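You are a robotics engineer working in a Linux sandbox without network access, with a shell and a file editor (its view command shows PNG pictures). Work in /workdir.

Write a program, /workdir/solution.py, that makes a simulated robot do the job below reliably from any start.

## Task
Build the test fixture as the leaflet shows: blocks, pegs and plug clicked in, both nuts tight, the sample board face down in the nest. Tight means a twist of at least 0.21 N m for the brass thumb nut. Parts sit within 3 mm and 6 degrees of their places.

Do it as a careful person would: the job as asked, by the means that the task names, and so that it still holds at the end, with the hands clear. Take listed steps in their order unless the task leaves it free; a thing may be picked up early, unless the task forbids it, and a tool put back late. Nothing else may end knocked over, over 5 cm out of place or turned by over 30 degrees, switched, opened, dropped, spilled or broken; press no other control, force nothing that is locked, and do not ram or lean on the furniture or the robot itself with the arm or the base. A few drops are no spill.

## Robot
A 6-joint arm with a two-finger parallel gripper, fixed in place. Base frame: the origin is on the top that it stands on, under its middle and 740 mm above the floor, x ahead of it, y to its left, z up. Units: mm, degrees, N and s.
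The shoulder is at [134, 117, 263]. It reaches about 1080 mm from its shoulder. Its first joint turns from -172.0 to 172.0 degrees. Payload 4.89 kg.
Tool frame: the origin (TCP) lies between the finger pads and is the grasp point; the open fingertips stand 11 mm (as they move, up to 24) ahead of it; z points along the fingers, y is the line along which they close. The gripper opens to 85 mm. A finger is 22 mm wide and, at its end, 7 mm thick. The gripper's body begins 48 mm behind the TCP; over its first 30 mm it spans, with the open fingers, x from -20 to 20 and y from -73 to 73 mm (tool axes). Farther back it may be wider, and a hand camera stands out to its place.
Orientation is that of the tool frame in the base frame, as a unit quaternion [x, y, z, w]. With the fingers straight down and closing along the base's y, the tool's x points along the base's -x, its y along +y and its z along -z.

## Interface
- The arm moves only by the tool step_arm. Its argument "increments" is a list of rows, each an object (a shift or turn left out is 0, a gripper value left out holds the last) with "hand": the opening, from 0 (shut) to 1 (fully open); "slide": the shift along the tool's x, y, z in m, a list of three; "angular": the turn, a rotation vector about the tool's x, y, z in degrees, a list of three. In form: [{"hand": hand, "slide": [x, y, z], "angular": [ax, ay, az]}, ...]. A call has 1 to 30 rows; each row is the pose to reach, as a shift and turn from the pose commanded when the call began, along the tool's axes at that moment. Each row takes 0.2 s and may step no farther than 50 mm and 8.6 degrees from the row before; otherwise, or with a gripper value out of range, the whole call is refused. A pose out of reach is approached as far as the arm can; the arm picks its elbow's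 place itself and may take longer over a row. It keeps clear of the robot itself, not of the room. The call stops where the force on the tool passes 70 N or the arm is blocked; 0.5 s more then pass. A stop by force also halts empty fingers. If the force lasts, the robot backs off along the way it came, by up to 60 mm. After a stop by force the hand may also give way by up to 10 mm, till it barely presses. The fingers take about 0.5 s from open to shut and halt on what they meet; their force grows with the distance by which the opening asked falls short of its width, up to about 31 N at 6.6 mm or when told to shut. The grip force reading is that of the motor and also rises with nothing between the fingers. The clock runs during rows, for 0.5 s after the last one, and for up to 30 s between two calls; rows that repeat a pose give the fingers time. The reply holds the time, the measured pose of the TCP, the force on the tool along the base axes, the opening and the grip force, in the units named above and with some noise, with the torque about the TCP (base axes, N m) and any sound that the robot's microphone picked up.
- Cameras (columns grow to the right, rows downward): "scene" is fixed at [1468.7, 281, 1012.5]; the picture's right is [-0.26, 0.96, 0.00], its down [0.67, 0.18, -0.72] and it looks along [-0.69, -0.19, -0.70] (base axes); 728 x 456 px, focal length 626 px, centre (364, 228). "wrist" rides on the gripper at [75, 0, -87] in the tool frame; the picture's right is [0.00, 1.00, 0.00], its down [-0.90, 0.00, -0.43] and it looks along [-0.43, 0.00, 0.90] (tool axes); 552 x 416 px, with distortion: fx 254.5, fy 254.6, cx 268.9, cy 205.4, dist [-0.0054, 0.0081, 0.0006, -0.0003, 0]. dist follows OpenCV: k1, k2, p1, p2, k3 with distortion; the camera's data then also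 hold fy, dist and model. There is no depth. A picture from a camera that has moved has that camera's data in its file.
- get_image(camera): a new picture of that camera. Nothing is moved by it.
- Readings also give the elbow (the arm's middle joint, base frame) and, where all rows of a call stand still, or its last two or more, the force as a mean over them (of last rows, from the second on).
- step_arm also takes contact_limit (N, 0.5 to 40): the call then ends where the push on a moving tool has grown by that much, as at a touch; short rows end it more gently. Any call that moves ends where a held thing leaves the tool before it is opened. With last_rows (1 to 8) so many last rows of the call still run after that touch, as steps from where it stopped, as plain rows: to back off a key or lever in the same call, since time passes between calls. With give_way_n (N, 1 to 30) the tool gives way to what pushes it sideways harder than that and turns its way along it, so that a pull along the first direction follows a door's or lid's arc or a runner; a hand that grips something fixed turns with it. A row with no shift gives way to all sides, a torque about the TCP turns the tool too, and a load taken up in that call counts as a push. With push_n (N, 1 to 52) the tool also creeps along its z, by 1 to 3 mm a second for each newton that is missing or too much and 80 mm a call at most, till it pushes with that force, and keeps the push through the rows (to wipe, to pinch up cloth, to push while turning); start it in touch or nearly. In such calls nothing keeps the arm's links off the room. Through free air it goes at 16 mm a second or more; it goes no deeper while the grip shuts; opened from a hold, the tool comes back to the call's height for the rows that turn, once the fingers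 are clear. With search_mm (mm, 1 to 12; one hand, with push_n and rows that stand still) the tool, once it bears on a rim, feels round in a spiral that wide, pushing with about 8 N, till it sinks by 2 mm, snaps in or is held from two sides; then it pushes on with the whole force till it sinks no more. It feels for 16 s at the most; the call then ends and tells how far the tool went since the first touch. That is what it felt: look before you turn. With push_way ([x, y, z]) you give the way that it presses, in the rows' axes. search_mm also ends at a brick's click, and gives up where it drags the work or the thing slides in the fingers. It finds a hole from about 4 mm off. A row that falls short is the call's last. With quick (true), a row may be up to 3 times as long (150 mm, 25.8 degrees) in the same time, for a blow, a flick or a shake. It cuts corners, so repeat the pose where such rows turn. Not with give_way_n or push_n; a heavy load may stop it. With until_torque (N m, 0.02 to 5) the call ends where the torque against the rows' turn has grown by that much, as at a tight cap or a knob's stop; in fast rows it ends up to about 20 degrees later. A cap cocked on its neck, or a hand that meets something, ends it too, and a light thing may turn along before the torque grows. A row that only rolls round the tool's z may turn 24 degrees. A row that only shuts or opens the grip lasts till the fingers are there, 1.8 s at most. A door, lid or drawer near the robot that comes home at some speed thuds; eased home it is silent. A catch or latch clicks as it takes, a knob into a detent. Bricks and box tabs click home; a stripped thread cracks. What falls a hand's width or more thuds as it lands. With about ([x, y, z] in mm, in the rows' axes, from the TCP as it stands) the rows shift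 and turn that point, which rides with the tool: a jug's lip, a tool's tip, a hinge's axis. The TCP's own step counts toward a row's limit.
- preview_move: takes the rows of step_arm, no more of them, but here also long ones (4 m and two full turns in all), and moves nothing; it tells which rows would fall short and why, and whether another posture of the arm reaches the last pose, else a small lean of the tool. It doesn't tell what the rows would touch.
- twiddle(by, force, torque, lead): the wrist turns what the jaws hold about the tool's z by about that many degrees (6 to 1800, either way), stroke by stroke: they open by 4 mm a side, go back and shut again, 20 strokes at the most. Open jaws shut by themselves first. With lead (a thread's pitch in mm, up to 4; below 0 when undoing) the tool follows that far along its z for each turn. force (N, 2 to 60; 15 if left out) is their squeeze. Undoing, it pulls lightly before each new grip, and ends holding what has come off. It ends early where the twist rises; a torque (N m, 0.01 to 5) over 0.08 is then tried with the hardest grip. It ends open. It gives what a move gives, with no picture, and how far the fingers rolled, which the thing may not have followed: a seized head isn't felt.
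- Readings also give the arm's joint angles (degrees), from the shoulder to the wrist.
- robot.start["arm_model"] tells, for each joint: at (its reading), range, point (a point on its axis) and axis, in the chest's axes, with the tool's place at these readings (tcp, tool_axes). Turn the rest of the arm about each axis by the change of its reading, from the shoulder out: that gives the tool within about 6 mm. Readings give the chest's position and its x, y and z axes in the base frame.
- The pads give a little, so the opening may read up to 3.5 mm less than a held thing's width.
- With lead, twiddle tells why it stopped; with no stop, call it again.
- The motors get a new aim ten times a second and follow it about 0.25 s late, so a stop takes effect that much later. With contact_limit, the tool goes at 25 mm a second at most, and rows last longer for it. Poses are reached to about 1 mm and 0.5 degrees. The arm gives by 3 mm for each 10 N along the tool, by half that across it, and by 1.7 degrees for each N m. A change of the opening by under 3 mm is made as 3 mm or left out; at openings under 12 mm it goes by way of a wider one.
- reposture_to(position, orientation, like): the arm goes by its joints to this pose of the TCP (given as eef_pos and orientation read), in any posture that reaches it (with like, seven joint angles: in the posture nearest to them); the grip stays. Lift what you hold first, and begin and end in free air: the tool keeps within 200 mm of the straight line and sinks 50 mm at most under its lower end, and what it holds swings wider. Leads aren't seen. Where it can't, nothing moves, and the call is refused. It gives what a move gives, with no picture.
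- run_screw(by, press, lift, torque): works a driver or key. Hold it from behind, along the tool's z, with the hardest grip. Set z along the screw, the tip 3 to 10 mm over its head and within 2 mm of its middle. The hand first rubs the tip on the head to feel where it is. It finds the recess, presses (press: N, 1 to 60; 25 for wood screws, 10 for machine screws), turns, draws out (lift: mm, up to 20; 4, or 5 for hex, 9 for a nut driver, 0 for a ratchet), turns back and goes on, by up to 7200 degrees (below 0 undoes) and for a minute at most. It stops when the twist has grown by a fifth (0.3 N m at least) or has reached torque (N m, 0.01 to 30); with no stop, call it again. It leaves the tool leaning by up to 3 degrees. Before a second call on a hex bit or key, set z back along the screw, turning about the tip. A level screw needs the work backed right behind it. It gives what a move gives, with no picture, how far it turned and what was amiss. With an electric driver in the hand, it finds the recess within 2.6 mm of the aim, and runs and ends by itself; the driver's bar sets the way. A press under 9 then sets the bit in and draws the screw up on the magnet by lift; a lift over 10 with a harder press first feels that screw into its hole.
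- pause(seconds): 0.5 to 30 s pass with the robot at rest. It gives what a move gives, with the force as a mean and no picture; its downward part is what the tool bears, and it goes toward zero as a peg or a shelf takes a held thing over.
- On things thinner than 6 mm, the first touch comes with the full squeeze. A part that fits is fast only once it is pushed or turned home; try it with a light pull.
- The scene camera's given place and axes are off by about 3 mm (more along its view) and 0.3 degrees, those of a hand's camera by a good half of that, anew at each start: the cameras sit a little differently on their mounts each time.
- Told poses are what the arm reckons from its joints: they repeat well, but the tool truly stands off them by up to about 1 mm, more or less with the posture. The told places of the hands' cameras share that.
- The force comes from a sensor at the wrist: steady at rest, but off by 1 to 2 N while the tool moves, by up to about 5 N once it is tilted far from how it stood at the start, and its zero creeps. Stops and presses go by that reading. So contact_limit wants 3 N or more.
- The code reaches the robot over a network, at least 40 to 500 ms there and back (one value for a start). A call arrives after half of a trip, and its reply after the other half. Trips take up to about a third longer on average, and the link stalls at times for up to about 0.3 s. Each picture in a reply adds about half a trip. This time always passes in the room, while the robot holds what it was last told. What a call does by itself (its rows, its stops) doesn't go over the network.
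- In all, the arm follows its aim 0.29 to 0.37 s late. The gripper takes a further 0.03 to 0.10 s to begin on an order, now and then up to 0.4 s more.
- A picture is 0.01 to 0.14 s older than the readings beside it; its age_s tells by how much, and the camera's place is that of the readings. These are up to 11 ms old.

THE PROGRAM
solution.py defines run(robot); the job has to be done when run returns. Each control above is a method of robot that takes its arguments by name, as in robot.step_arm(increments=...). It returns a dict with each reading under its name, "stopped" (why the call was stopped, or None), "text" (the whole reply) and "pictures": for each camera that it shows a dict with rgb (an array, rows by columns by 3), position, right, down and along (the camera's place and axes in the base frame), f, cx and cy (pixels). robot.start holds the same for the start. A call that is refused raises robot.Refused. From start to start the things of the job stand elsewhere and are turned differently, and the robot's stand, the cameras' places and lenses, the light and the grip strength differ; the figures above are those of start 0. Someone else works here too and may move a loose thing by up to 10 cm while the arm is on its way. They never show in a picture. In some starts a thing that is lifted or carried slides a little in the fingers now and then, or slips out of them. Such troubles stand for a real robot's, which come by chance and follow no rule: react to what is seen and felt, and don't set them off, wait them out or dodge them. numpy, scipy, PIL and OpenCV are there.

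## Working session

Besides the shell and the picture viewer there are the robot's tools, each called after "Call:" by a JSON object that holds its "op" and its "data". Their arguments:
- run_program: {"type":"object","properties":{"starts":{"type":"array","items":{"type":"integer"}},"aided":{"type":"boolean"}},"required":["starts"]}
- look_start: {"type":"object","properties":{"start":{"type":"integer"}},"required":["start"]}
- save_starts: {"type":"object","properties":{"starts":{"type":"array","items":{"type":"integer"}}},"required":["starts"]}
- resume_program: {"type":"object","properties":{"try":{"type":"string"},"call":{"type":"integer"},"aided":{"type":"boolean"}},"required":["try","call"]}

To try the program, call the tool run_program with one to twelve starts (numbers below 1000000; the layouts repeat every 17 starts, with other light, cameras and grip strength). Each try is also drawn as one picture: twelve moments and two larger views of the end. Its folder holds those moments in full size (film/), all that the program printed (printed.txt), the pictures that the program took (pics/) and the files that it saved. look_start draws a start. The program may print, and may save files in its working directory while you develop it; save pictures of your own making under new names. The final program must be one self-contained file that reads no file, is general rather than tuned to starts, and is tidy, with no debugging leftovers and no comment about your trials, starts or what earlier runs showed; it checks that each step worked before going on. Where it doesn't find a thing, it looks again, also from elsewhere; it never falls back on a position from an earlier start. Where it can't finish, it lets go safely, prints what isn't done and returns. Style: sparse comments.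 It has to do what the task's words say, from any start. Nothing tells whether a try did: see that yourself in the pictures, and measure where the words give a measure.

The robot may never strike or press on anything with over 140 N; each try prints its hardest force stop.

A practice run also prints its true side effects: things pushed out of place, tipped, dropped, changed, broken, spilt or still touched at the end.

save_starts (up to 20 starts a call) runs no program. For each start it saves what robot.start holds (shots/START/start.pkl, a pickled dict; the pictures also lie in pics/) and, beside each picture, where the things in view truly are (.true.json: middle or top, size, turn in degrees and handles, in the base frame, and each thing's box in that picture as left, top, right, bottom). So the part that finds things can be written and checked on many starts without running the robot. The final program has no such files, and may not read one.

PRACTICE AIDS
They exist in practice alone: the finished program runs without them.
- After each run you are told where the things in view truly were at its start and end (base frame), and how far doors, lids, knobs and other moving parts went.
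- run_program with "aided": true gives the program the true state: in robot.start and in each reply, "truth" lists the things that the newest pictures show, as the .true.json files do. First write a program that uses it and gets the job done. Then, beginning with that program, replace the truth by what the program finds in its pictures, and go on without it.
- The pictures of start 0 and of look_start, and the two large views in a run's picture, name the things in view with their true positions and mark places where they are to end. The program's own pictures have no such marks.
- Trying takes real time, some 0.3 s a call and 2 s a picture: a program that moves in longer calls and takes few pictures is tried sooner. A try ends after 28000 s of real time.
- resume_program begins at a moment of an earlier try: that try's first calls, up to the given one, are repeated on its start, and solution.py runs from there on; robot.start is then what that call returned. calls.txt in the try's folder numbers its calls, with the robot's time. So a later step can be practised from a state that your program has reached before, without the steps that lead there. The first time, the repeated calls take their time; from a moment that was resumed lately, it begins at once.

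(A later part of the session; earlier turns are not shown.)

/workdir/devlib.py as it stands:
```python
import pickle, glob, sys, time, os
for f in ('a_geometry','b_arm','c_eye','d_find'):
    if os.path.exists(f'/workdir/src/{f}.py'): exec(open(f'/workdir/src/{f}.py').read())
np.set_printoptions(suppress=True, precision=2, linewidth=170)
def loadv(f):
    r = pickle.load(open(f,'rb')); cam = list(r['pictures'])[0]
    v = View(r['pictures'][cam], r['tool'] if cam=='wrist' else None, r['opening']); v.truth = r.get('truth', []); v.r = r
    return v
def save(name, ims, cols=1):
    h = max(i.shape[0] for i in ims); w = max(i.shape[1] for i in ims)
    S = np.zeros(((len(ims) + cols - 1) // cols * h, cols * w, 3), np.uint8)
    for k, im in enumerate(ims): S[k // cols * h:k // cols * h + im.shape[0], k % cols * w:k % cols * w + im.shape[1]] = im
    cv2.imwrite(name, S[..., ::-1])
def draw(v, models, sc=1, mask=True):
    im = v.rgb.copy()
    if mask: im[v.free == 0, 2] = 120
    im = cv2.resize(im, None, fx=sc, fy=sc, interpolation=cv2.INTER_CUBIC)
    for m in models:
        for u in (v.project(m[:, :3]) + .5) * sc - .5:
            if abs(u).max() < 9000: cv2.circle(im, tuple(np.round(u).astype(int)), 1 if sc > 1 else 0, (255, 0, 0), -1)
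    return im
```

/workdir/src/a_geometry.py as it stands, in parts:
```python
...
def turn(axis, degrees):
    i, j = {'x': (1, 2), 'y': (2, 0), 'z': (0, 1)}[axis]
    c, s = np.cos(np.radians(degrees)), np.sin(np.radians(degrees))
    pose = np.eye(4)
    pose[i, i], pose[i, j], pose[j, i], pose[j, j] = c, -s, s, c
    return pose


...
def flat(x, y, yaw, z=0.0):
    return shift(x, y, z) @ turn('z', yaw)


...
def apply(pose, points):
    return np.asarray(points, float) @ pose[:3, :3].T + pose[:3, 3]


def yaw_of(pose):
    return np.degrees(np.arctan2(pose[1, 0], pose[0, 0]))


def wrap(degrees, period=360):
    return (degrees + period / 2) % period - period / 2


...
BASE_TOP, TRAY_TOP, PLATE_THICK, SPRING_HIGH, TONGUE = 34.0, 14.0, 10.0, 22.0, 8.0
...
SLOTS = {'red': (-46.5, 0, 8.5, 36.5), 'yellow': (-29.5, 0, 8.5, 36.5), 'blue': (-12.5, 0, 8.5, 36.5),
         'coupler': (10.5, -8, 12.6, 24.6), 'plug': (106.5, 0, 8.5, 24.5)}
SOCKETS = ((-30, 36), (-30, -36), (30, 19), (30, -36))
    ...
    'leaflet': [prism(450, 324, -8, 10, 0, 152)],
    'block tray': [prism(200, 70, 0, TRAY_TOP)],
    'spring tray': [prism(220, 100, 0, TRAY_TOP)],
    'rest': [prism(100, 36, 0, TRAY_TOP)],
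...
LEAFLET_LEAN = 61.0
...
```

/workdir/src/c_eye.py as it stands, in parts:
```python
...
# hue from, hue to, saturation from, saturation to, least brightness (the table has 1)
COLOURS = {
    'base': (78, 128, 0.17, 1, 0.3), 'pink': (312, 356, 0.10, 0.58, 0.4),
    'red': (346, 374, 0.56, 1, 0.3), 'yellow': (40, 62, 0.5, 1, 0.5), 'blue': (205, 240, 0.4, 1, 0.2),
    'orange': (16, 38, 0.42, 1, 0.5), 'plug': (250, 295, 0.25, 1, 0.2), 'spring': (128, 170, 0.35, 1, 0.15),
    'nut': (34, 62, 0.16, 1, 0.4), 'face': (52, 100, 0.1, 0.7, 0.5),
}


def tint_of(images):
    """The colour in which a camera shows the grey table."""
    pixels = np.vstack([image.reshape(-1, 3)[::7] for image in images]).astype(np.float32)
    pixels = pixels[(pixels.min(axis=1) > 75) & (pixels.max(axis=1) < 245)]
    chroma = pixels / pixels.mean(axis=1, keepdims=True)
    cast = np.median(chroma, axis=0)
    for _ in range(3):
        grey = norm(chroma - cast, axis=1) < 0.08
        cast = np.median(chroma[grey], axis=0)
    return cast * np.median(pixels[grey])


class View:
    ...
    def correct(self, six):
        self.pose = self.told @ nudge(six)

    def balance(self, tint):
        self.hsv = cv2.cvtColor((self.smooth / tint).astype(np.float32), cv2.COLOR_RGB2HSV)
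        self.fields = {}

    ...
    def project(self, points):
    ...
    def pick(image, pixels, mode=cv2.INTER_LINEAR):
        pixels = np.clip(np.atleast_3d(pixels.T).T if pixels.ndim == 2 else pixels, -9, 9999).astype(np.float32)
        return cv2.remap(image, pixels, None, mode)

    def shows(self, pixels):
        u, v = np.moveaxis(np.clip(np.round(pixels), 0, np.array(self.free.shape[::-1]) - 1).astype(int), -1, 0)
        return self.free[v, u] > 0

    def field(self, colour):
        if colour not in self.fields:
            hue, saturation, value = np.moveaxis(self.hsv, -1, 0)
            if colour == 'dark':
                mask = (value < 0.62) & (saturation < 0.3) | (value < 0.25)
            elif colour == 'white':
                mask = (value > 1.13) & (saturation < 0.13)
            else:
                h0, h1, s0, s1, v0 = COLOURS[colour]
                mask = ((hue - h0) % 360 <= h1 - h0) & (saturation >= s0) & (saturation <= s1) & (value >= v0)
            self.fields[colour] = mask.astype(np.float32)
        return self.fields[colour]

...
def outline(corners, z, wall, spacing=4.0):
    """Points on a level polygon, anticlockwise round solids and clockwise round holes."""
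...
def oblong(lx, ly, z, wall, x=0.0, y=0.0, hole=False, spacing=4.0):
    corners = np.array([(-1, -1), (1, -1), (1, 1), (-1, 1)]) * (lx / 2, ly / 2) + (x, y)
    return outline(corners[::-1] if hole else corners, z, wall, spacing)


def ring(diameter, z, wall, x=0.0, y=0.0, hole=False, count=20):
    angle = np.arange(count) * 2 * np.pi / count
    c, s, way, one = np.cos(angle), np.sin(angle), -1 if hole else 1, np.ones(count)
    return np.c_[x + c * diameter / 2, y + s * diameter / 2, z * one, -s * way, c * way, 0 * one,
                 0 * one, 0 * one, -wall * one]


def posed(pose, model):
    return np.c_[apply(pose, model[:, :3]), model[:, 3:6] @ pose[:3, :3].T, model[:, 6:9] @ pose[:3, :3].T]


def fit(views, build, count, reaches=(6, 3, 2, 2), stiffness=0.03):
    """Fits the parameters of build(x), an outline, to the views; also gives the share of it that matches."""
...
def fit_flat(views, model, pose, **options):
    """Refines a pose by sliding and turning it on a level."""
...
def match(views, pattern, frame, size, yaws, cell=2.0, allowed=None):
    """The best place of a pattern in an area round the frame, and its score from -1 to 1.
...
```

```bash
cd /workdir && python - <<'E'
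s=open('src/c_eye.py').read()
i=s.index("COLOURS = {"); j=s.index("def tint_of")
s=s[:i]+'''COLOURS = {
    'base': (84, 128, 0.1, 1, 0.3), 'pink': (305, 358, 0.08, 0.6, 0.4), 'face': (42, 84, 0.06, 0.6, 0.55),
    'red': (352, 380, 0.33, 1, 0.3), 'yellow': (36, 64, 0.33, 1, 0.5), 'blue': (200, 245, 0.2, 1, 0.2),
    'orange': (16, 38, 0.25, 1, 0.5), 'plug': (250, 295, 0.15, 1, 0.2), 'spring': (116, 175, 0.1, 1, 0.15),
    'nut': (30, 66, 0.1, 1, 0.4), 'peg': (0, 360, 0, 0.11, 0.5),
}


'''+s[j:]
i=s.index("            if colour == 'dark':"); j=s.index("            else:\n                h0")
s=s[:i]+'''            if colour == 'dark':
                mask = np.clip((0.88 - value) / 0.16, 0, 1) * ((saturation < 0.25) | (value < 0.4))
'''+s[j:]
open('src/c_eye.py','w').write(s)
E
cat > src/d_find.py <<'E'


# ---------------------------------------------------------------- finding the things

def patch(colour, z, lx, ly, border=12):
    return [(colour, z, -1, lx + 2 * border, ly + 2 * border, 0, 0), (colour, z, 1, lx, ly, 0, 0)]


def board_pattern(face_up, z):
    side = 1 if face_up else -1
    colour = 'face' if face_up else 'dark'
    pattern = [(colour, z, -1, 104, 76, 0, 0), (colour, z, 1.5, 51, 56, -16.3, 0), (colour, z, 1.5, 33, 39, 25.6, 8.5 * side)]
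    if face_up:
        pattern += [('face', z, 0, 27, 38, 26.5, 8.5), ('dark', z + 4, 2, 25, 36, 26.5, 8.5),
                    ('dark', z + 4, -2, 14, 24, 26.5, 8.5), ('dark', z + 4, 2, 12, 16, 3.7, -20.3)]
    return pattern


PATTERNS = {
    'base': patch('base', BASE_TOP, 250, 155),
    'spring tray': patch('pink', TRAY_TOP, 220, 100),
    'block tray': patch('pink', TRAY_TOP, 200, 70),
    'rest': patch('pink', TRAY_TOP, 100, 36, 8),
    'plate': patch('dark', PLATE_THICK, 190, 130) + [('dark', PLATE_THICK, 0, 130, 66, 0, 0),
                                                     ('orange', 26, 12, 12, 28, 50, -7)],
}
OUTLINES = {
    'base': np.vstack([oblong(250, 155, BASE_TOP, 12, spacing=12)]
                      + [oblong(lx, ly, BASE_TOP, 0, x, y, True, 3) for x, y, lx, ly in SLOTS.values()]),
    'spring tray': oblong(220, 100, TRAY_TOP, TRAY_TOP),
    'block tray': oblong(200, 70, TRAY_TOP, TRAY_TOP),
    'rest': oblong(100, 36, TRAY_TOP, TRAY_TOP),
    'plate': np.vstack([oblong(190, 130, PLATE_THICK, PLATE_THICK, spacing=6),
                        oblong(45.7, 56.6, PLATE_THICK, PLATE_THICK, -11.45, 0, True)]
                       + [oblong(8.6, 8.6, PLATE_THICK, 0, x, y, True) for x, y in SOCKETS]
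                       + [ring(9.3, PLATE_THICK, 0, x, y, True, 10) for x in (-80, 80) for y in (-50, 50)]),
}
BOARD_CORNERS = [(-42, -28), (9.3, -28), (9.3, -11), (42, -11), (42, 28), (-42, 28)]


def find_base(views, frame, size):
    """The base's pose; its slots tell which end is which."""
    pose, score = match(views, PATTERNS['base'], frame, size, range(0, 180, 3), 3.0)
    slots = [(x, y + dy, BASE_TOP) for x, y, _, _ in SLOTS.values() for dy in (-8, -4, 0, 4, 8)]

    def shade(candidate):
        total = 0
        for view in views:
            pixels = view.project(apply(candidate, slots))
            total += np.where(view.shows(pixels), view.pick(view.hsv[..., 2], pixels[None])[0], 1).sum()
        return total

    fitted = [fit_flat(views, OUTLINES['base'], pose @ turn('z', a))[0] for a in (0, 180)]
    return min(fitted, key=shade), score


def calibrate(views, base):
    """The base's pose and the hand camera's error on its mount, from views of the base all round."""
    def build(x):
        for view in views:
            view.correct(x[3:])
        return posed(base @ flat(*x[:3]), OUTLINES['base'])

    x, quality = fit(views, build, 9, reaches=(7, 4, 2, 2), stiffness=0.3)
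    return base @ flat(*x[:3]), x[3:], quality


def find_leaflet(views, base):
    """Looks behind the base for an outline that is brighter inside than outside."""
    rim = oblong(424, 304, 0, 0, 0, 152, spacing=36)
    outward = np.cross(rim[:, 3:6], (0, 0, 1))
    best = np.array([0.0, 220.0, 0.0])
    for span, counts, reach in (((200, 150, 40), (19, 25, 17), 9), ((24, 14, 6), (9, 9, 9), 4)):
        tries = best + np.array(list(product(*(np.linspace(-s, s, n) for s, n in zip(span, counts)))))
        poses = np.array([base @ flat(*at) for at in tries]) @ turn('x', LEAFLET_LEAN)
        score = 0
        for view in views:
            inner, outer = (view.project((rim[:, :3] + side * reach * outward) @ poses[:, :3, :3].transpose(0, 2, 1)
                                         + poses[:, None, :3, 3]) for side in (-1, 1))
            bright = view.hsv[..., 2] * (1 - view.hsv[..., 1])
            step = np.clip(view.pick(bright, inner) - np.maximum(view.pick(bright, outer), 0.95), -0.1, 0.15)
            score = score + (step * view.shows(inner) * view.shows(outer)).sum(axis=1)
        best = tries[np.argmax(score)]
    return poses[np.argmax(score)], score.max()
E
cat > t6.py <<'E'
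from devlib import *
ims=[]
for s in (0,1,2,3,4,5,8,9,12,13,14,15):
    t0=time.time()
    H=[loadv(f'runs/016_start{s}/high{i}.pkl') for i in range(4)]; C=[loadv(f) for f in sorted(glob.glob(f'runs/016_start{s}/cal*.pkl'))]
    sc=loadv(f'runs/016_start{s}/scene.pkl')
    tint=tint_of([v.rgb for v in H])
    for v in H+C: v.balance(tint)
    b0,s0=match([sc],PATTERNS['base'],np.eye(4),(1800,1800),range(0,180,5),5.)
    base,s1=find_base(H[:1],b0,(80,80))
    b2,cal,q=calibrate(H[:3]+C,base)
    b3,cal3,q3=calibrate(C,base); b2,cal,q=calibrate(H[:3]+C,base)
    leaf,ls=find_leaflet([sc,H[0],H[2]],b2)
    T={t['name']:t for v in H+C+[sc] for t in v.truth}
    print(s,'%.2f %.2f'%(s0,s1),b2[:2,3],'%.2f'%yaw_of(b2),cal,'%.2f'%q,'| cal only',(b3-b2)[:2,3],cal3-cal)
    o='   leaf %.1f'%ls+str(apply(leaf,[0,152,0])[:2]-T['leaflet']['centre'][:2] if 'leaflet' in T else '')+' %.0f'%(yaw_of(leaf)-T['leaflet']['yaw'] if 'leaflet' in T else 99)
    ms=[posed(leaf,oblong(424,304,0,0,0,152)),posed(b2,OUTLINES['base'])]
    for n,tn,per in (('spring tray','spring holder',180),('block tray','probe block holder',180),('plate','nest plate',360)):
        p,c=match(H[:3],PATTERNS[n],b2,(1100,600),range(0,per,4),3.)
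        p,q=fit_flat(H[:3],OUTLINES[n],p); ms.append(posed(p,OUTLINES[n]))
        o+=' | %s %.2f %.2f'%(n,c,q)+(' %s %.1f'%(p[:2,3]-T[tn]['centre'][:2],wrap(yaw_of(p)-T[tn]['yaw'],per)) if tn in T else '')
    p,c=match(H[1:3],board_pattern(True,18),b2,(1100,600),range(0,360,8),2.5)
    m=outline(BOARD_CORNERS,18,4); p,q=fit_flat(H[1:2],m,p); ms.append(posed(p,m)); tn='sample board'
    o+=' | board %.2f %.2f %s %.1f'%(c,q,p[:2,3]-T[tn]['centre'][:2],wrap(yaw_of(p)-90-T[tn]['yaw']))
    print(o,'%.1fs'%(time.time()-t0)); ims.append(draw(H[0],ms)[:330])
save('v/a.png',ims,3)
E
python t6.py
```

```text
0 0.89 0.94 [464.13  83.01] 44.95 [-0.08  0.99 -1.27  0.02  0.11  0.08] 0.94 | cal only [ 0.09 -0.01] [ 1.11  0.28 -0.23  0.06 -0.13 -0.52]
   leaf 5.4 99 | spring tray 0.52 0.91 | block tray 0.53 0.84 | plate 0.94 0.87 [-0.9  -0.57] 0.2 | board 0.80 0.72 [-0.5   0.78] 0.6 3.6s
1 0.85 0.95 [ 320.14 -461.69] 89.95 [-0.48  0.22  0.55  0.04  0.09  0.12] 0.95 | cal only [-0.03  0.11] [-0.12  0.29  0.46  0.09  0.1  -0.29]
   leaf 4.6 99 | spring tray 0.49 0.86 | block tray 0.53 0.60 | plate 0.90 0.87 [-0.5   0.12] -0.2 | board 0.80 0.75 [-0.17  1.13] 0.1 3.5s
2 0.90 0.93 [464.59  83.3 ] 44.87 [-0.53  2.08  2.14 -0.07 -0.22  0.26] 0.95 | cal only [0.12 0.08] [ 0.37 -0.25  0.57 -0.03 -0.09 -0.06]
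   leaf 3.4 99 | spring tray 0.54 0.93 | block tray 0.54 0.63 | plate 0.87 0.89 [ 0.25 -0.3 ] -0.2 | board 0.80 0.76 [-0.49  0.74] 0.5 3.6s
3 0.87 0.94 [465.86  83.43] 45.04 [-0.15  1.59  1.6  -0.02  0.2  -0.02] 0.94 | cal only [0.06 0.04] [ 0.33  0.59  0.95  0.2  -0.12  0.09]
   leaf 4.4 99 | spring tray 0.54 0.93 | block tray 0.56 0.63 | plate 0.88 0.83 [0.79 0.12] 0.3 | board 0.77 0.74 [0.43 0.5 ] 0.9 2.3s
4 0.84 0.97 [465.16  83.24] 44.99 [ 1.06  1.95 -2.85 -0.01  0.1  -0.03] 0.97 | cal only [0.03 0.03] [-0.27 -0.5  -0.03 -0.12  0.06 -0.02]
   leaf 5.5 99 | spring tray 0.44 0.92 | block tray 0.51 0.62 | plate 0.93 0.89 [ 0.3  -0.51] 0.2 | board 0.80 0.76 [0.06 0.49] 0.5 2.1s
5 0.90 0.96 [464.69  83.75] 45.04 [-0.42 -1.98 -2.74 -0.24  0.07 -0.11] 0.96 | cal only [-0.06  0.04] [ 0.3   0.41  0.54  0.13 -0.13  0.23]
   leaf 4.0 99 | spring tray 0.52 0.98 | block tray 0.59 0.69 | plate 0.95 0.88 [-0.72 -0.07] -0.5 | board 0.80 0.79 [0.02 0.12] 0.6 2.5s
8 0.88 0.94 [ 320.46 -462.15] 89.97 [-0.12  0.54 -1.54 -0.15  0.07  0.11] 0.97 | cal only [0.04 0.13] [ 0.04  0.31  0.59  0.1  -0.08  0.2 ]
   leaf 4.4 99 | spring tray 0.52 0.95 | block tray 0.60 0.74 | plate 0.88 0.94 [0.47 0.03] -0.2 | board 0.79 0.74 [0.44 0.54] -0.0 3.3s
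9 0.82 0.94 [464.32  83.15] 44.95 [-1.   -0.77  1.39 -0.33  0.02  0.18] 0.96 | cal only [0.08 0.02] [ 0.2   0.43  0.43  0.13 -0.06  0.03]
   leaf 3.7 99 | spring tray 0.58 0.96 | block tray 0.60 0.87 | plate 0.92 0.91 [-1.36  0.2 ] -0.0 | board 0.78 0.76 [12.43 -9.44] -17.1 3.2s
12 0.84 0.94 [465.66  83.03] 45.01 [ 0.14  1.28 -0.05  0.16 -0.01  0.37] 0.91 | cal only [ 0.33 -0.05] [-0.19 -0.83  0.69 -0.15  0.27 -0.84]
   leaf 4.5 99 | spring tray 0.55 0.87 | block tray 0.60 0.74 | plate 0.91 0.81 [0.77 0.55] -0.0 | board 0.78 0.78 [-0.52 -0.73] 1.0 3.4s
13 0.89 0.95 [464.86  83.38] 45.01 [-0.67  1.95 -0.62 -0.02  0.02 -0.1 ] 0.97 | cal only [0.07 0.07] [ 0.31 -0.1   0.61  0.   -0.15  0.24]
   leaf 3.7 99 | spring tray 0.53 0.95 | block tray 0.51 0.75 | plate 0.91 0.88 [-0.27  0.39] 0.0 | board 0.78 0.78 [ 0.36 -0.02] 0.2 3.4s
14 0.91 0.96 [465.15  83.31] 44.95 [ 0.01 -0.77 -1.54 -0.58  0.07 -0.15] 0.95 | cal only [0.16 0.07] [ 0.42  0.17  0.61  0.07 -0.13  0.01]
   leaf 2.8 99 | spring tray 0.56 0.98 | block tray 0.61 0.85 | plate 0.90 0.86 [0.34 0.16] 0.3 | board 0.79 0.74 [0.52 0.7 ] 0.1 3.3s
15 0.90 0.96 [464.65  82.52] 44.95 [ 0.6   0.73 -0.87 -0.16  0.17  0.25] 0.95 | cal only [ 0.07 -0.07] [-0.3   0.17  0.32  0.06  0.2  -0.5 ]
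   leaf 5.0 99 | spring tray 0.50 0.93 | block tray 0.61 0.90 | plate 0.90 0.87 [-0.24 -0.74] -0.1 | board 0.83 0.69 [ 0.05 -0.85] -0.0 3.3s
```

View /workdir/v/a.png

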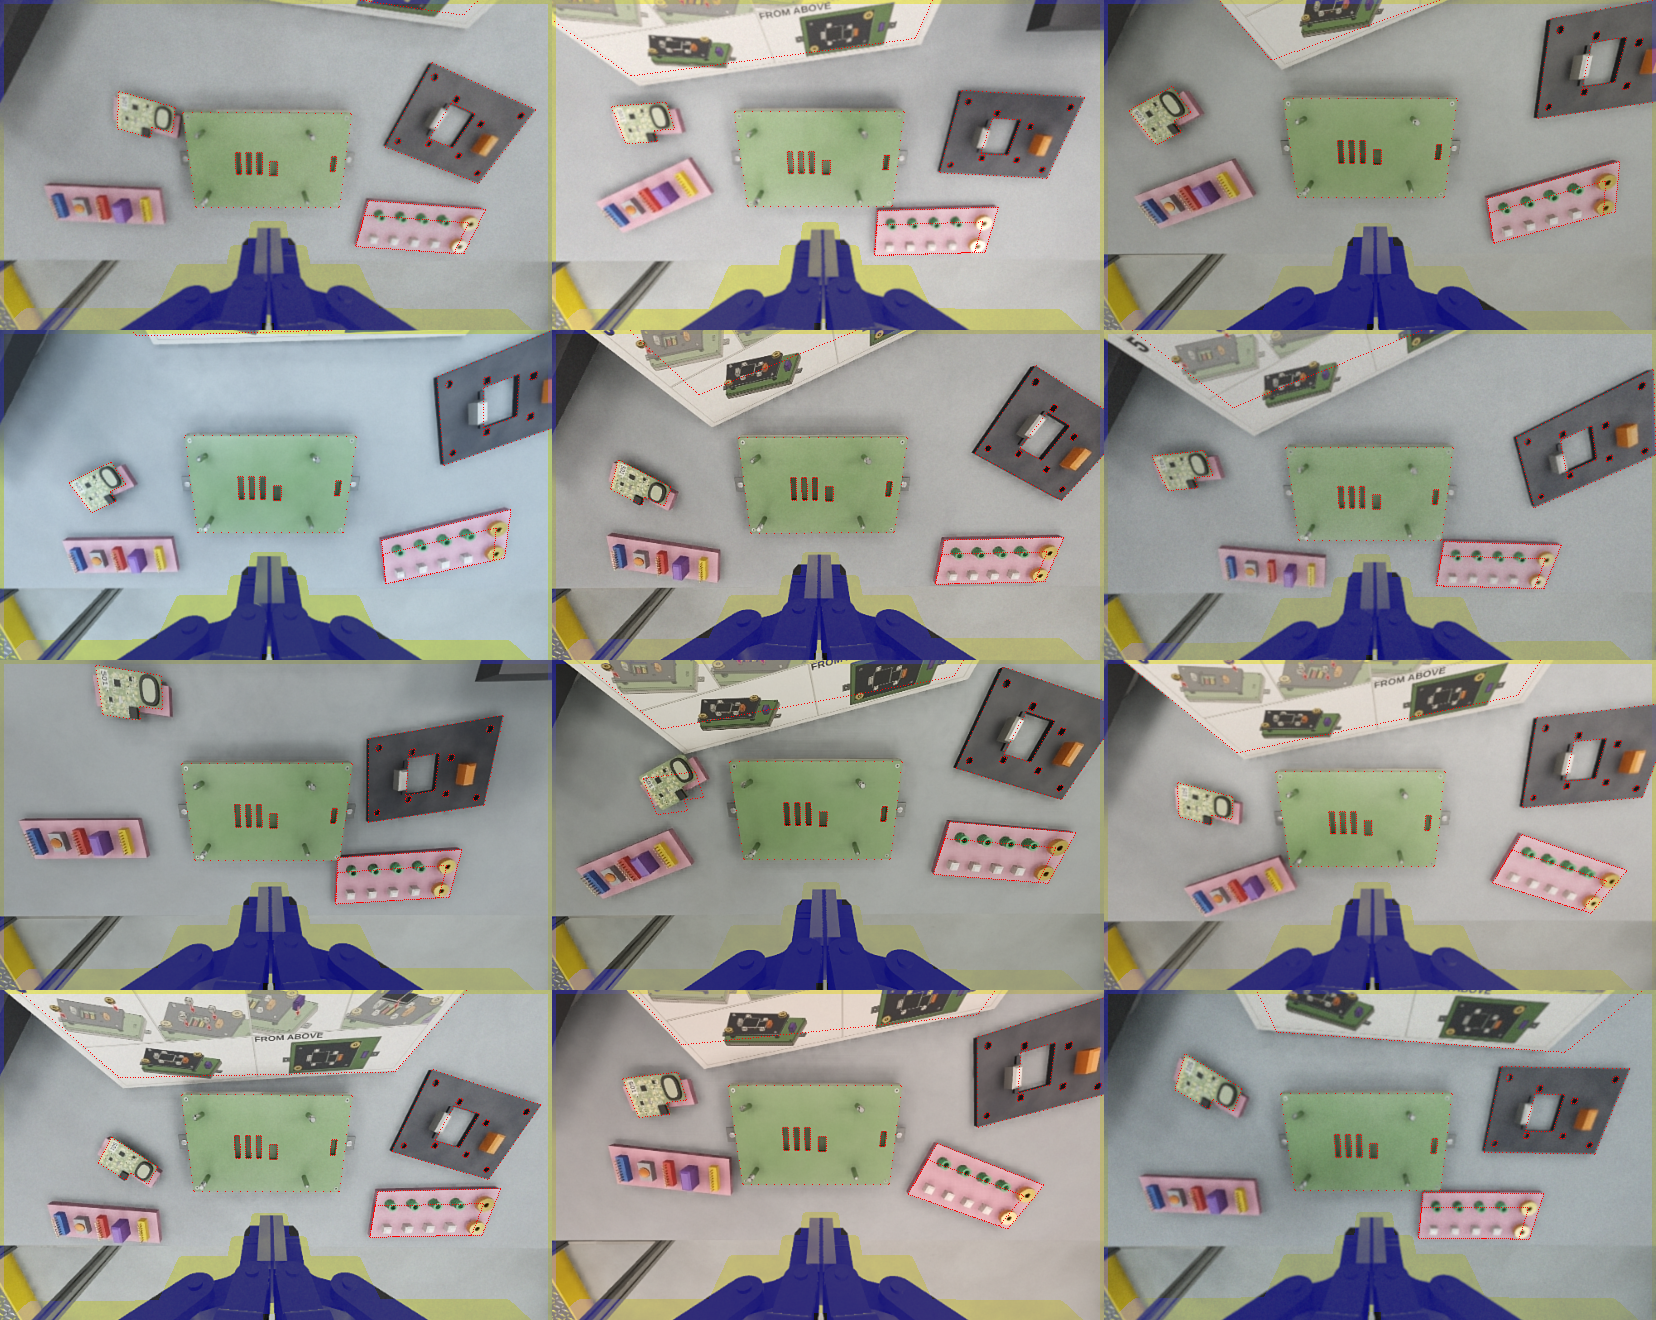

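```bash
cd /workdir && ls && wc -l src/*.py && cat src/a_geometry.py
```

```text
bases.pkl
cal0.npy
dev.py
devlib.py
m1.py
m2.py
m3.py
pics
runs
sheet.py
shots
solution.py
src
start0
t1.py
t2.py
t3.py
t4.py
t5.py
t6.py
v
  264 src/a_geometry.py
  104 src/b_arm.py
  211 src/c_eye.py
   84 src/d_find.py
   51 src/ex1.py
   13 src/ex10.py
   64 src/ex11.py
   33 src/ex12.py
   28 src/ex2.py
   37 src/ex3.py
   36 src/ex4.py
   29 src/ex5.py
   26 src/ex6.py
   23 src/ex7.py
   21 src/ex8.py
   37 src/ex9.py
  159 src/lib0.py
 1220 total
"""Builds the test fixture: blocks, springs, nest plate, nuts, pegs, plug and sample board."""
from functools import lru_cache
from itertools import product

import cv2
import numpy as np
from numpy.linalg import inv, norm
from scipy.optimize import least_squares
from scipy.spatial.transform import Rotation


class Trouble(Exception):
    """A step did not work out."""


class Lost(Trouble):
    """The held part has left the fingers."""


# ---------------------------------------------------------------- poses (4 x 4, mm, degrees)

def shift(x=0.0, y=0.0, z=0.0):
    pose = np.eye(4)
    pose[:3, 3] = x, y, z
    return pose


def turn(axis, degrees):
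    i, j = {'x': (1, 2), 'y': (2, 0), 'z': (0, 1)}[axis]
    c, s = np.cos(np.radians(degrees)), np.sin(np.radians(degrees))
    pose = np.eye(4)
    pose[i, i], pose[i, j], pose[j, i], pose[j, j] = c, -s, s, c
    return pose


def nudge(six):
    pose = shift(*six[:3])
    pose[:3, :3] = Rotation.from_rotvec(six[3:6], degrees=True).as_matrix()
    return pose


def between(a, b):
    step = inv(a) @ b
    return np.r_[step[:3, 3], Rotation.from_matrix(step[:3, :3]).as_rotvec(degrees=True)]


def flat(x, y, yaw, z=0.0):
    return shift(x, y, z) @ turn('z', yaw)


def raised(pose, dz):
    return shift(z=dz) @ pose


def apply(pose, points):
    return np.asarray(points, float) @ pose[:3, :3].T + pose[:3, 3]


def yaw_of(pose):
    return np.degrees(np.arctan2(pose[1, 0], pose[0, 0]))


def wrap(degrees, period=360):
    return (degrees + period / 2) % period - period / 2


def apart(a, b):
    return norm(a[:2, 3] - b[:2, 3])


def straight(a, b, step, twist):
    move = between(a, b)
    n = int(np.ceil(max(norm(move[:3]) / step, norm(move[3:]) / twist, 1e-6)))
    return [a @ nudge(move * k / n) for k in range(1, n + 1)]


DOWN = turn('y', 180)


# ---------------------------------------------------------------- the arm and its hand

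SHOULDER = np.array([60.0, 0.0, 263.0])
UPPER, FORE, SIDE, WRIST, TOOL = 425.0, 392.0, 134.0, 100.0, 242.0
JOINT_RANGE = np.array([[-165, -85, 12, -55, 20, -172], [165, 105, 156, 262, 160, 172]])
LENS = shift(75, 0, -87) @ turn('y', -25.5)


def forward(q):
    """The tool's pose and the arm's corner points for the six joint angles."""
    waist = shift(*SHOULDER) @ turn('z', q[0])
    upper = waist @ turn('y', q[1])
    fore = upper @ shift(z=UPPER) @ turn('y', q[2])
    wrist = fore @ shift(0, SIDE, FORE) @ turn('y', -q[3])
    tool = wrist @ shift(x=WRIST) @ turn('x', 90 - q[4]) @ DOWN @ turn('z', q[5]) @ shift(z=TOOL)
    corners = [apply(upper, [0, SIDE, 0]), apply(fore, [0, SIDE, 0]), fore[:3, 3],
               apply(fore, [0, 0, FORE]), wrist[:3, 3], apply(wrist, [WRIST, 0, 0])]
    return tool, np.array(corners)


def inverse(pose):
    """The joint angles for a tool pose, elbow up; None where there are none."""
    centre = apply(pose, [0, 0, -TOOL]) - SHOULDER
    radius = norm(centre[:2])
    if radius < SIDE + 5:
        return None
    waist = np.degrees(np.arctan2(centre[1], centre[0]) - np.arcsin(SIDE / radius))
    local = turn('z', -waist) @ pose
    z = local[:3, 2]
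    swing = np.degrees(np.arccos(np.clip(z[1], -1, 1)))
    pitch = np.degrees(np.arctan2(-z[0], -z[2]))
    roll = yaw_of(inv(turn('y', pitch) @ turn('x', 90 - swing) @ DOWN) @ local)
    x, _, h = apply(turn('z', -waist), centre) - WRIST * turn('y', pitch)[:3, 0]
    cosine = (x * x + h * h - UPPER ** 2 - FORE ** 2) / (2 * UPPER * FORE)
    if abs(cosine) > 1:
        return None
    elbow = np.arccos(cosine)
    lift = np.degrees(np.arctan2(x, h) - np.arctan2(FORE * np.sin(elbow), UPPER + FORE * cosine))
    elbow = np.degrees(elbow)
    return np.array([waist, lift, elbow, (lift + elbow - pitch + 76) % 360 - 76, swing, roll])


def in_range(q):
    return q is not None and (JOINT_RANGE[0] <= q).all() and (q <= JOINT_RANGE[1]).all()


def tip_ahead(opening):
    """How far the fingertips stand ahead of the TCP."""
    return np.sqrt(57.15 ** 2 - (opening / 2 - 5.5) ** 2) - 32.8


def finger_boxes(opening):
    """Each as two opposite corners in the tool frame; the two fingertips come first."""
    y, z = opening / 2, tip_ahead(opening)
    one = [((-11, y, z - 20), (11, y + 7.5, z)), ((-11, y, z - 38), (11, y + 15, z - 20)),
           ((-15, y + 4, z - 62), (15, y + 32, z - 38)), ((-20, 8, -92), (20, max(y + 32, 64), z - 62))]
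    return [np.array(box) * (1, side, 1) for box in one for side in (1, -1)]


def skin(box, spacing):
    low, high = np.min(box, axis=0), np.max(box, axis=0)
    axes = [np.linspace(a, b, int(np.ceil((b - a) / spacing)) + 1) for a, b in zip(low, high)]
    points = np.array(list(product(*axes)))
    return points[((points == low) | (points == high)).any(axis=1)]


def balls(points, radius):
    return np.c_[points, np.full(len(points), radius)]


@lru_cache(maxsize=None)
def hand_balls(opening):
    """The hand as balls (x, y, z, radius) whose radii include a safety margin."""
    fingers = finger_boxes(opening)
    boxes = [(box, 5, 0.0) for box in fingers[:2]] + [(box, 7, 1.0) for box in fingers[2:4]]
    boxes += [(box, 9, 2.5) for box in fingers[4:]]
    boxes += [(((-20, -30, -80), (20, 30, -48)), 10, 2.5), (((-50, -22, -122), (-30, 22, -78)), 10, 3.0),
              (((58, -22, -110), (90, 22, -74)), 10, 4.0)]
    axis = [(0, 0, z) for z in range(-260, -95, 15)]
    return np.vstack([balls(skin(box, gap), radius) for box, gap, radius in boxes] + [balls(axis, 46)])


def arm_balls(corners):
    links = ((0, 1, 70), (1, 2, 70), (2, 3, 58), (3, 4, 56), (4, 5, 54))
    return np.vstack([balls(np.linspace(corners[a], corners[b], 9), radius) for a, b, radius in links])


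# ---------------------------------------------------------------- the kit

def prism(lx, ly, z0, z1, x=0.0, y=0.0, round_=False):
    return x, y, z0, z1, lx, ly, round_


def disc(diameter, z0, z1, x=0.0, y=0.0):
    return prism(diameter, diameter, z0, z1, x, y, True)


BASE_TOP, TRAY_TOP, PLATE_THICK, SPRING_HIGH, TONGUE = 34.0, 14.0, 10.0, 22.0, 8.0
NEST_X = -17.5
THREADED = ((-97.5, -50.0), (62.5, 50.0))
PLAIN = ((-97.5, 50.0), (62.5, -50.0))
SLOTS = {'red': (-46.5, 0, 8.5, 36.5), 'yellow': (-29.5, 0, 8.5, 36.5), 'blue': (-12.5, 0, 8.5, 36.5),
         'coupler': (10.5, -8, 12.6, 24.6), 'plug': (106.5, 0, 8.5, 24.5)}
SOCKETS = ((-30, 36), (-30, -36), (30, 19), (30, -36))
BLOCK = [prism(12, 44, 0, 14), prism(8, 36, -8, 0), prism(3, 38, 14, 26)]
SHAPES = {
    'stand': [prism(284, 362, 0, 106, 5, -35), disc(160, 0, 345, 60, 0), disc(70, 0, 1500, -90, -160)],
    'table': [prism(4000, 4000, -200, 0)],
    'base': [prism(250, 155, 0, BASE_TOP), prism(304, 26, 0, 8)]
            + [disc(8, BASE_TOP, 82, *at) for at in THREADED] + [disc(8, BASE_TOP, 75, *at) for at in PLAIN],
    'plate': [prism(190, 130, 0, 10), prism(14, 30, 10, 32, -50, 0), prism(14, 30, 10, 32, 50, -7),
              prism(6, 52, 10, 15, -40, 0)],
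    'leaflet': [prism(450, 324, -8, 10, 0, 152)],
    'block tray': [prism(200, 70, 0, TRAY_TOP)],
    'spring tray': [prism(220, 100, 0, TRAY_TOP)],
    'rest': [prism(100, 36, 0, TRAY_TOP)],
    'red': BLOCK, 'yellow': BLOCK, 'blue': BLOCK,
    'coupler': [prism(20, 32, 0, 14), prism(12, 24, -8, 0), disc(17, 14, 17)],
    'plug': [prism(16, 34, 0, 34), prism(8, 24, -8, 0)],
    'peg': [prism(14, 14, 0, 16), prism(8, 8, -8, 0)],
    'spring': [disc(16, 0, SPRING_HIGH)],
    'nut': [disc(27.5, 0, 15)],
    'board': [prism(51.3, 56, -2, 2, -16.35, 0), prism(32.7, 39, -2, 2, 25.65, 8.5),
              prism(25, 36, 2, 7, 26.5, 8.5), prism(12, 16, 2, 8.5, 3.7, -20.3)],
}
LEAFLET_LEAN = 61.0


def kind_of(name):
    return name.rstrip(' 0123456789')


def part_balls(kind):
    return np.vstack([balls(skin(((x - lx / 2, y - ly / 2, z0), (x + lx / 2, y + ly / 2, z1)), 8), 0)
                      for x, y, z0, z1, lx, ly, _ in SHAPES[kind]])


class Room:
    """Where the things are, and how near the arm comes to them."""

    def __init__(self):
        self.at = {'stand': np.eye(4), 'table': np.eye(4)}

    def solids(self, without=()):
        rows = [(inv(pose @ shift(x, y, (z0 + z1) / 2)), (lx / 2, ly / 2, (z1 - z0) / 2), lx / 2 * round_)
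                for name, pose in self.at.items() if name not in without
                for x, y, z0, z1, lx, ly, round_ in SHAPES[kind_of(name)]]
        return [np.array(column) for column in zip(*rows)]

    @staticmethod
    def gap(solids, spheres):
        """The least distance between the spheres and the solids, up to 40 mm."""
        def distance(points, frames, half, corner):
            local = points @ frames[:, :3, :3].transpose(0, 2, 1) + frames[:, None, :3, 3]
            out = np.abs(local) - half[:, None]
            side = out[..., :2] + corner[:, None, None]
            side = norm(np.maximum(side, 0), axis=2) + np.minimum(side.max(axis=2), 0) - corner[:, None]
            top = out[..., 2]
            return np.hypot(np.maximum(side, 0), np.maximum(top, 0)) + np.minimum(np.maximum(side, top), 0)

        middle = spheres[:, :3].mean(axis=0)
        reach = (norm(spheres[:, :3] - middle, axis=1) + spheres[:, 3]).max()
        near = distance(middle[None], *solids)[:, 0] < reach + 40
        if not near.any():
            return 40.0
        return min(40.0, (distance(spheres[:, :3], *(s[near] for s in solids)) - spheres[:, 3]).min())

    def clearance(self, poses, opening, load=None, without=()):
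        """The least gap of hand, load and arm over the tool poses; very negative if one is out of reach."""
        joints = [inverse(pose) for pose in poses]
        if not all(in_range(q) for q in joints):
            return -1000.0
        for_hand, for_arm = self.solids(without), self.solids((*without, 'stand'))
        hand = hand_balls(round(opening))
        if load is not None:
            hand = np.vstack([hand, load])
        least = 40.0
        for pose, q in zip(poses, joints):
            placed = np.c_[apply(pose, hand[:, :3]), hand[:, 3]]
            arm = arm_balls(forward(q)[1])
            own = norm(placed[::4, None, :3] - arm[None, :27, :3], axis=2) - placed[::4, 3:] - arm[:27, 3]
            least = min(least, self.gap(for_hand, placed), self.gap(for_arm, arm), own.min() + 14)
            if least < -10:
                break
        return least
```

```bash
cd /workdir && cat src/b_arm.py
```

```text
# ---------------------------------------------------------------- moving

class Arm:
    def __init__(self, robot, room):
        self.robot, self.room = robot, room
        self.load = None
        self.take(robot.start)
        self.aim = self.pose

    def take(self, reply):
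        self.reply = reply
        self.pose = shift(*reply['eef_pos'])
        self.pose[:3, :3] = Rotation.from_quat(reply['orientation']).as_matrix()
        self.opening = reply['opening']
        self.force, self.torque = np.array(reply['wrist_force']), np.array(reply['torque'])

    def heard(self, word):
        return any(word in line for line in self.reply['text'].split('\n') if 'heard' in line)

    def call(self, poses, opening=None, **options):
        """One call through the tool poses; returns why it stopped, or None."""
        rows = []
        for pose in poses:
            move = between(self.aim, pose)
            rows.append({'slide': (move[:3] / 1000).tolist(), 'angular': move[3:].tolist()})
            if opening is not None:
                rows[-1]['hand'] = float(np.clip(opening / 85, 0, 1))
        before = self.opening
        self.take(self.robot.step_arm(increments=rows, **options))
        text, stopped = self.reply['text'], self.reply['stopped']
        off = between(poses[-1], self.pose)
        if not stopped and 'out of reach' in text:
            stopped = 'out of reach'
        astray = norm(off[:3]) > 4 or norm(off[3:]) > 2
        self.aim = self.pose if stopped or astray or 'commanded pose' in text or 'push_n' in options else poses[-1]
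        if self.load is not None and opening is None and (self.opening < before - 4 or 'left' in (stopped or '')):
            raise Lost('it left the fingers')
        if stopped and 'passed its limit' in stopped:
            raise Trouble('the hand ran into something')
        return stopped

    def follow(self, poses, opening=None, **options):
        for k in range(0, len(poses), 28):
            stopped = self.call(poses[k:k + 28], opening, **options)
            if stopped:
                return stopped
        return None

    def line(self, goal, step=20, twist=6, rest=0, **options):
        return self.follow(straight(self.aim, goal, step, twist) + [goal] * rest, **options)

    def settle(self, goal, **options):
        """Goes straight to the goal and takes out what is left of the error."""
        if self.line(goal, step=12, rest=1, **options):
            raise Trouble('something is in the way')
        for _ in range(3):
            off = between(goal, self.pose)
            if np.abs(self.pose[:3, 3] - goal[:3, 3]).max() < 0.62 and np.abs(off[3:]).max() < 0.45:
                break
            self.aim = self.pose
            self.line(goal, rest=1)

    def set_opening(self, opening):
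        self.call([self.aim], opening)

    def route(self, goal, opening):
        """Tool poses to the goal through free air, in joint space and over higher stations if need be."""
        start = self.aim
        need = min(12, *(self.room.clearance([end], opening, self.load) - 1 for end in (start, goal)))
        for lift in (0, 25, 50, 90, 140, 200, 280):
            level = min(start[2, 3], goal[2, 3]) + lift
            first, last = (raised(end, max(0, level - end[2, 3])) for end in (start, goal))
            q0, q1 = inverse(first), inverse(last)
            if q0 is None or q1 is None:
                continue
            for bow in (0, 20, 45):
                way = straight(start, first, 25, 8) + self.sweep(q0, q1, bow) + straight(last, goal, 25, 8)
                if self.room.clearance(way[1:], opening, self.load) >= max(need, -3):
                    return way
        return None

    @staticmethod
    def sweep(q0, q1, bow):
        count = int(np.abs(q1 - q0).max() / 7) + 2
        while True:
            way = [raised(forward(q0 + t * (q1 - q0))[0], bow * np.sin(np.pi * t)) for t in np.linspace(0, 1, count)]
            steps = np.array([between(a, b) for a, b in zip(way, way[1:])])
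            if norm(steps[:, :3], axis=1).max() <= 34 and norm(steps[:, 3:], axis=1).max() <= 7.5:
                return way[1:]
            count += 1 + count // 5

    def travel(self, goal, opening=None):
        way = self.route(goal, self.opening if opening is None else opening)
        if way is None:
            raise Trouble('no free way')
        stopped = self.follow(way + [goal], opening)
        if stopped:
            raise Trouble(stopped)

    def effort(self, goal):
        q0, q1 = inverse(self.aim), inverse(goal)
        return 0.0 if q0 is None else np.abs(q1 - q0).max()
```

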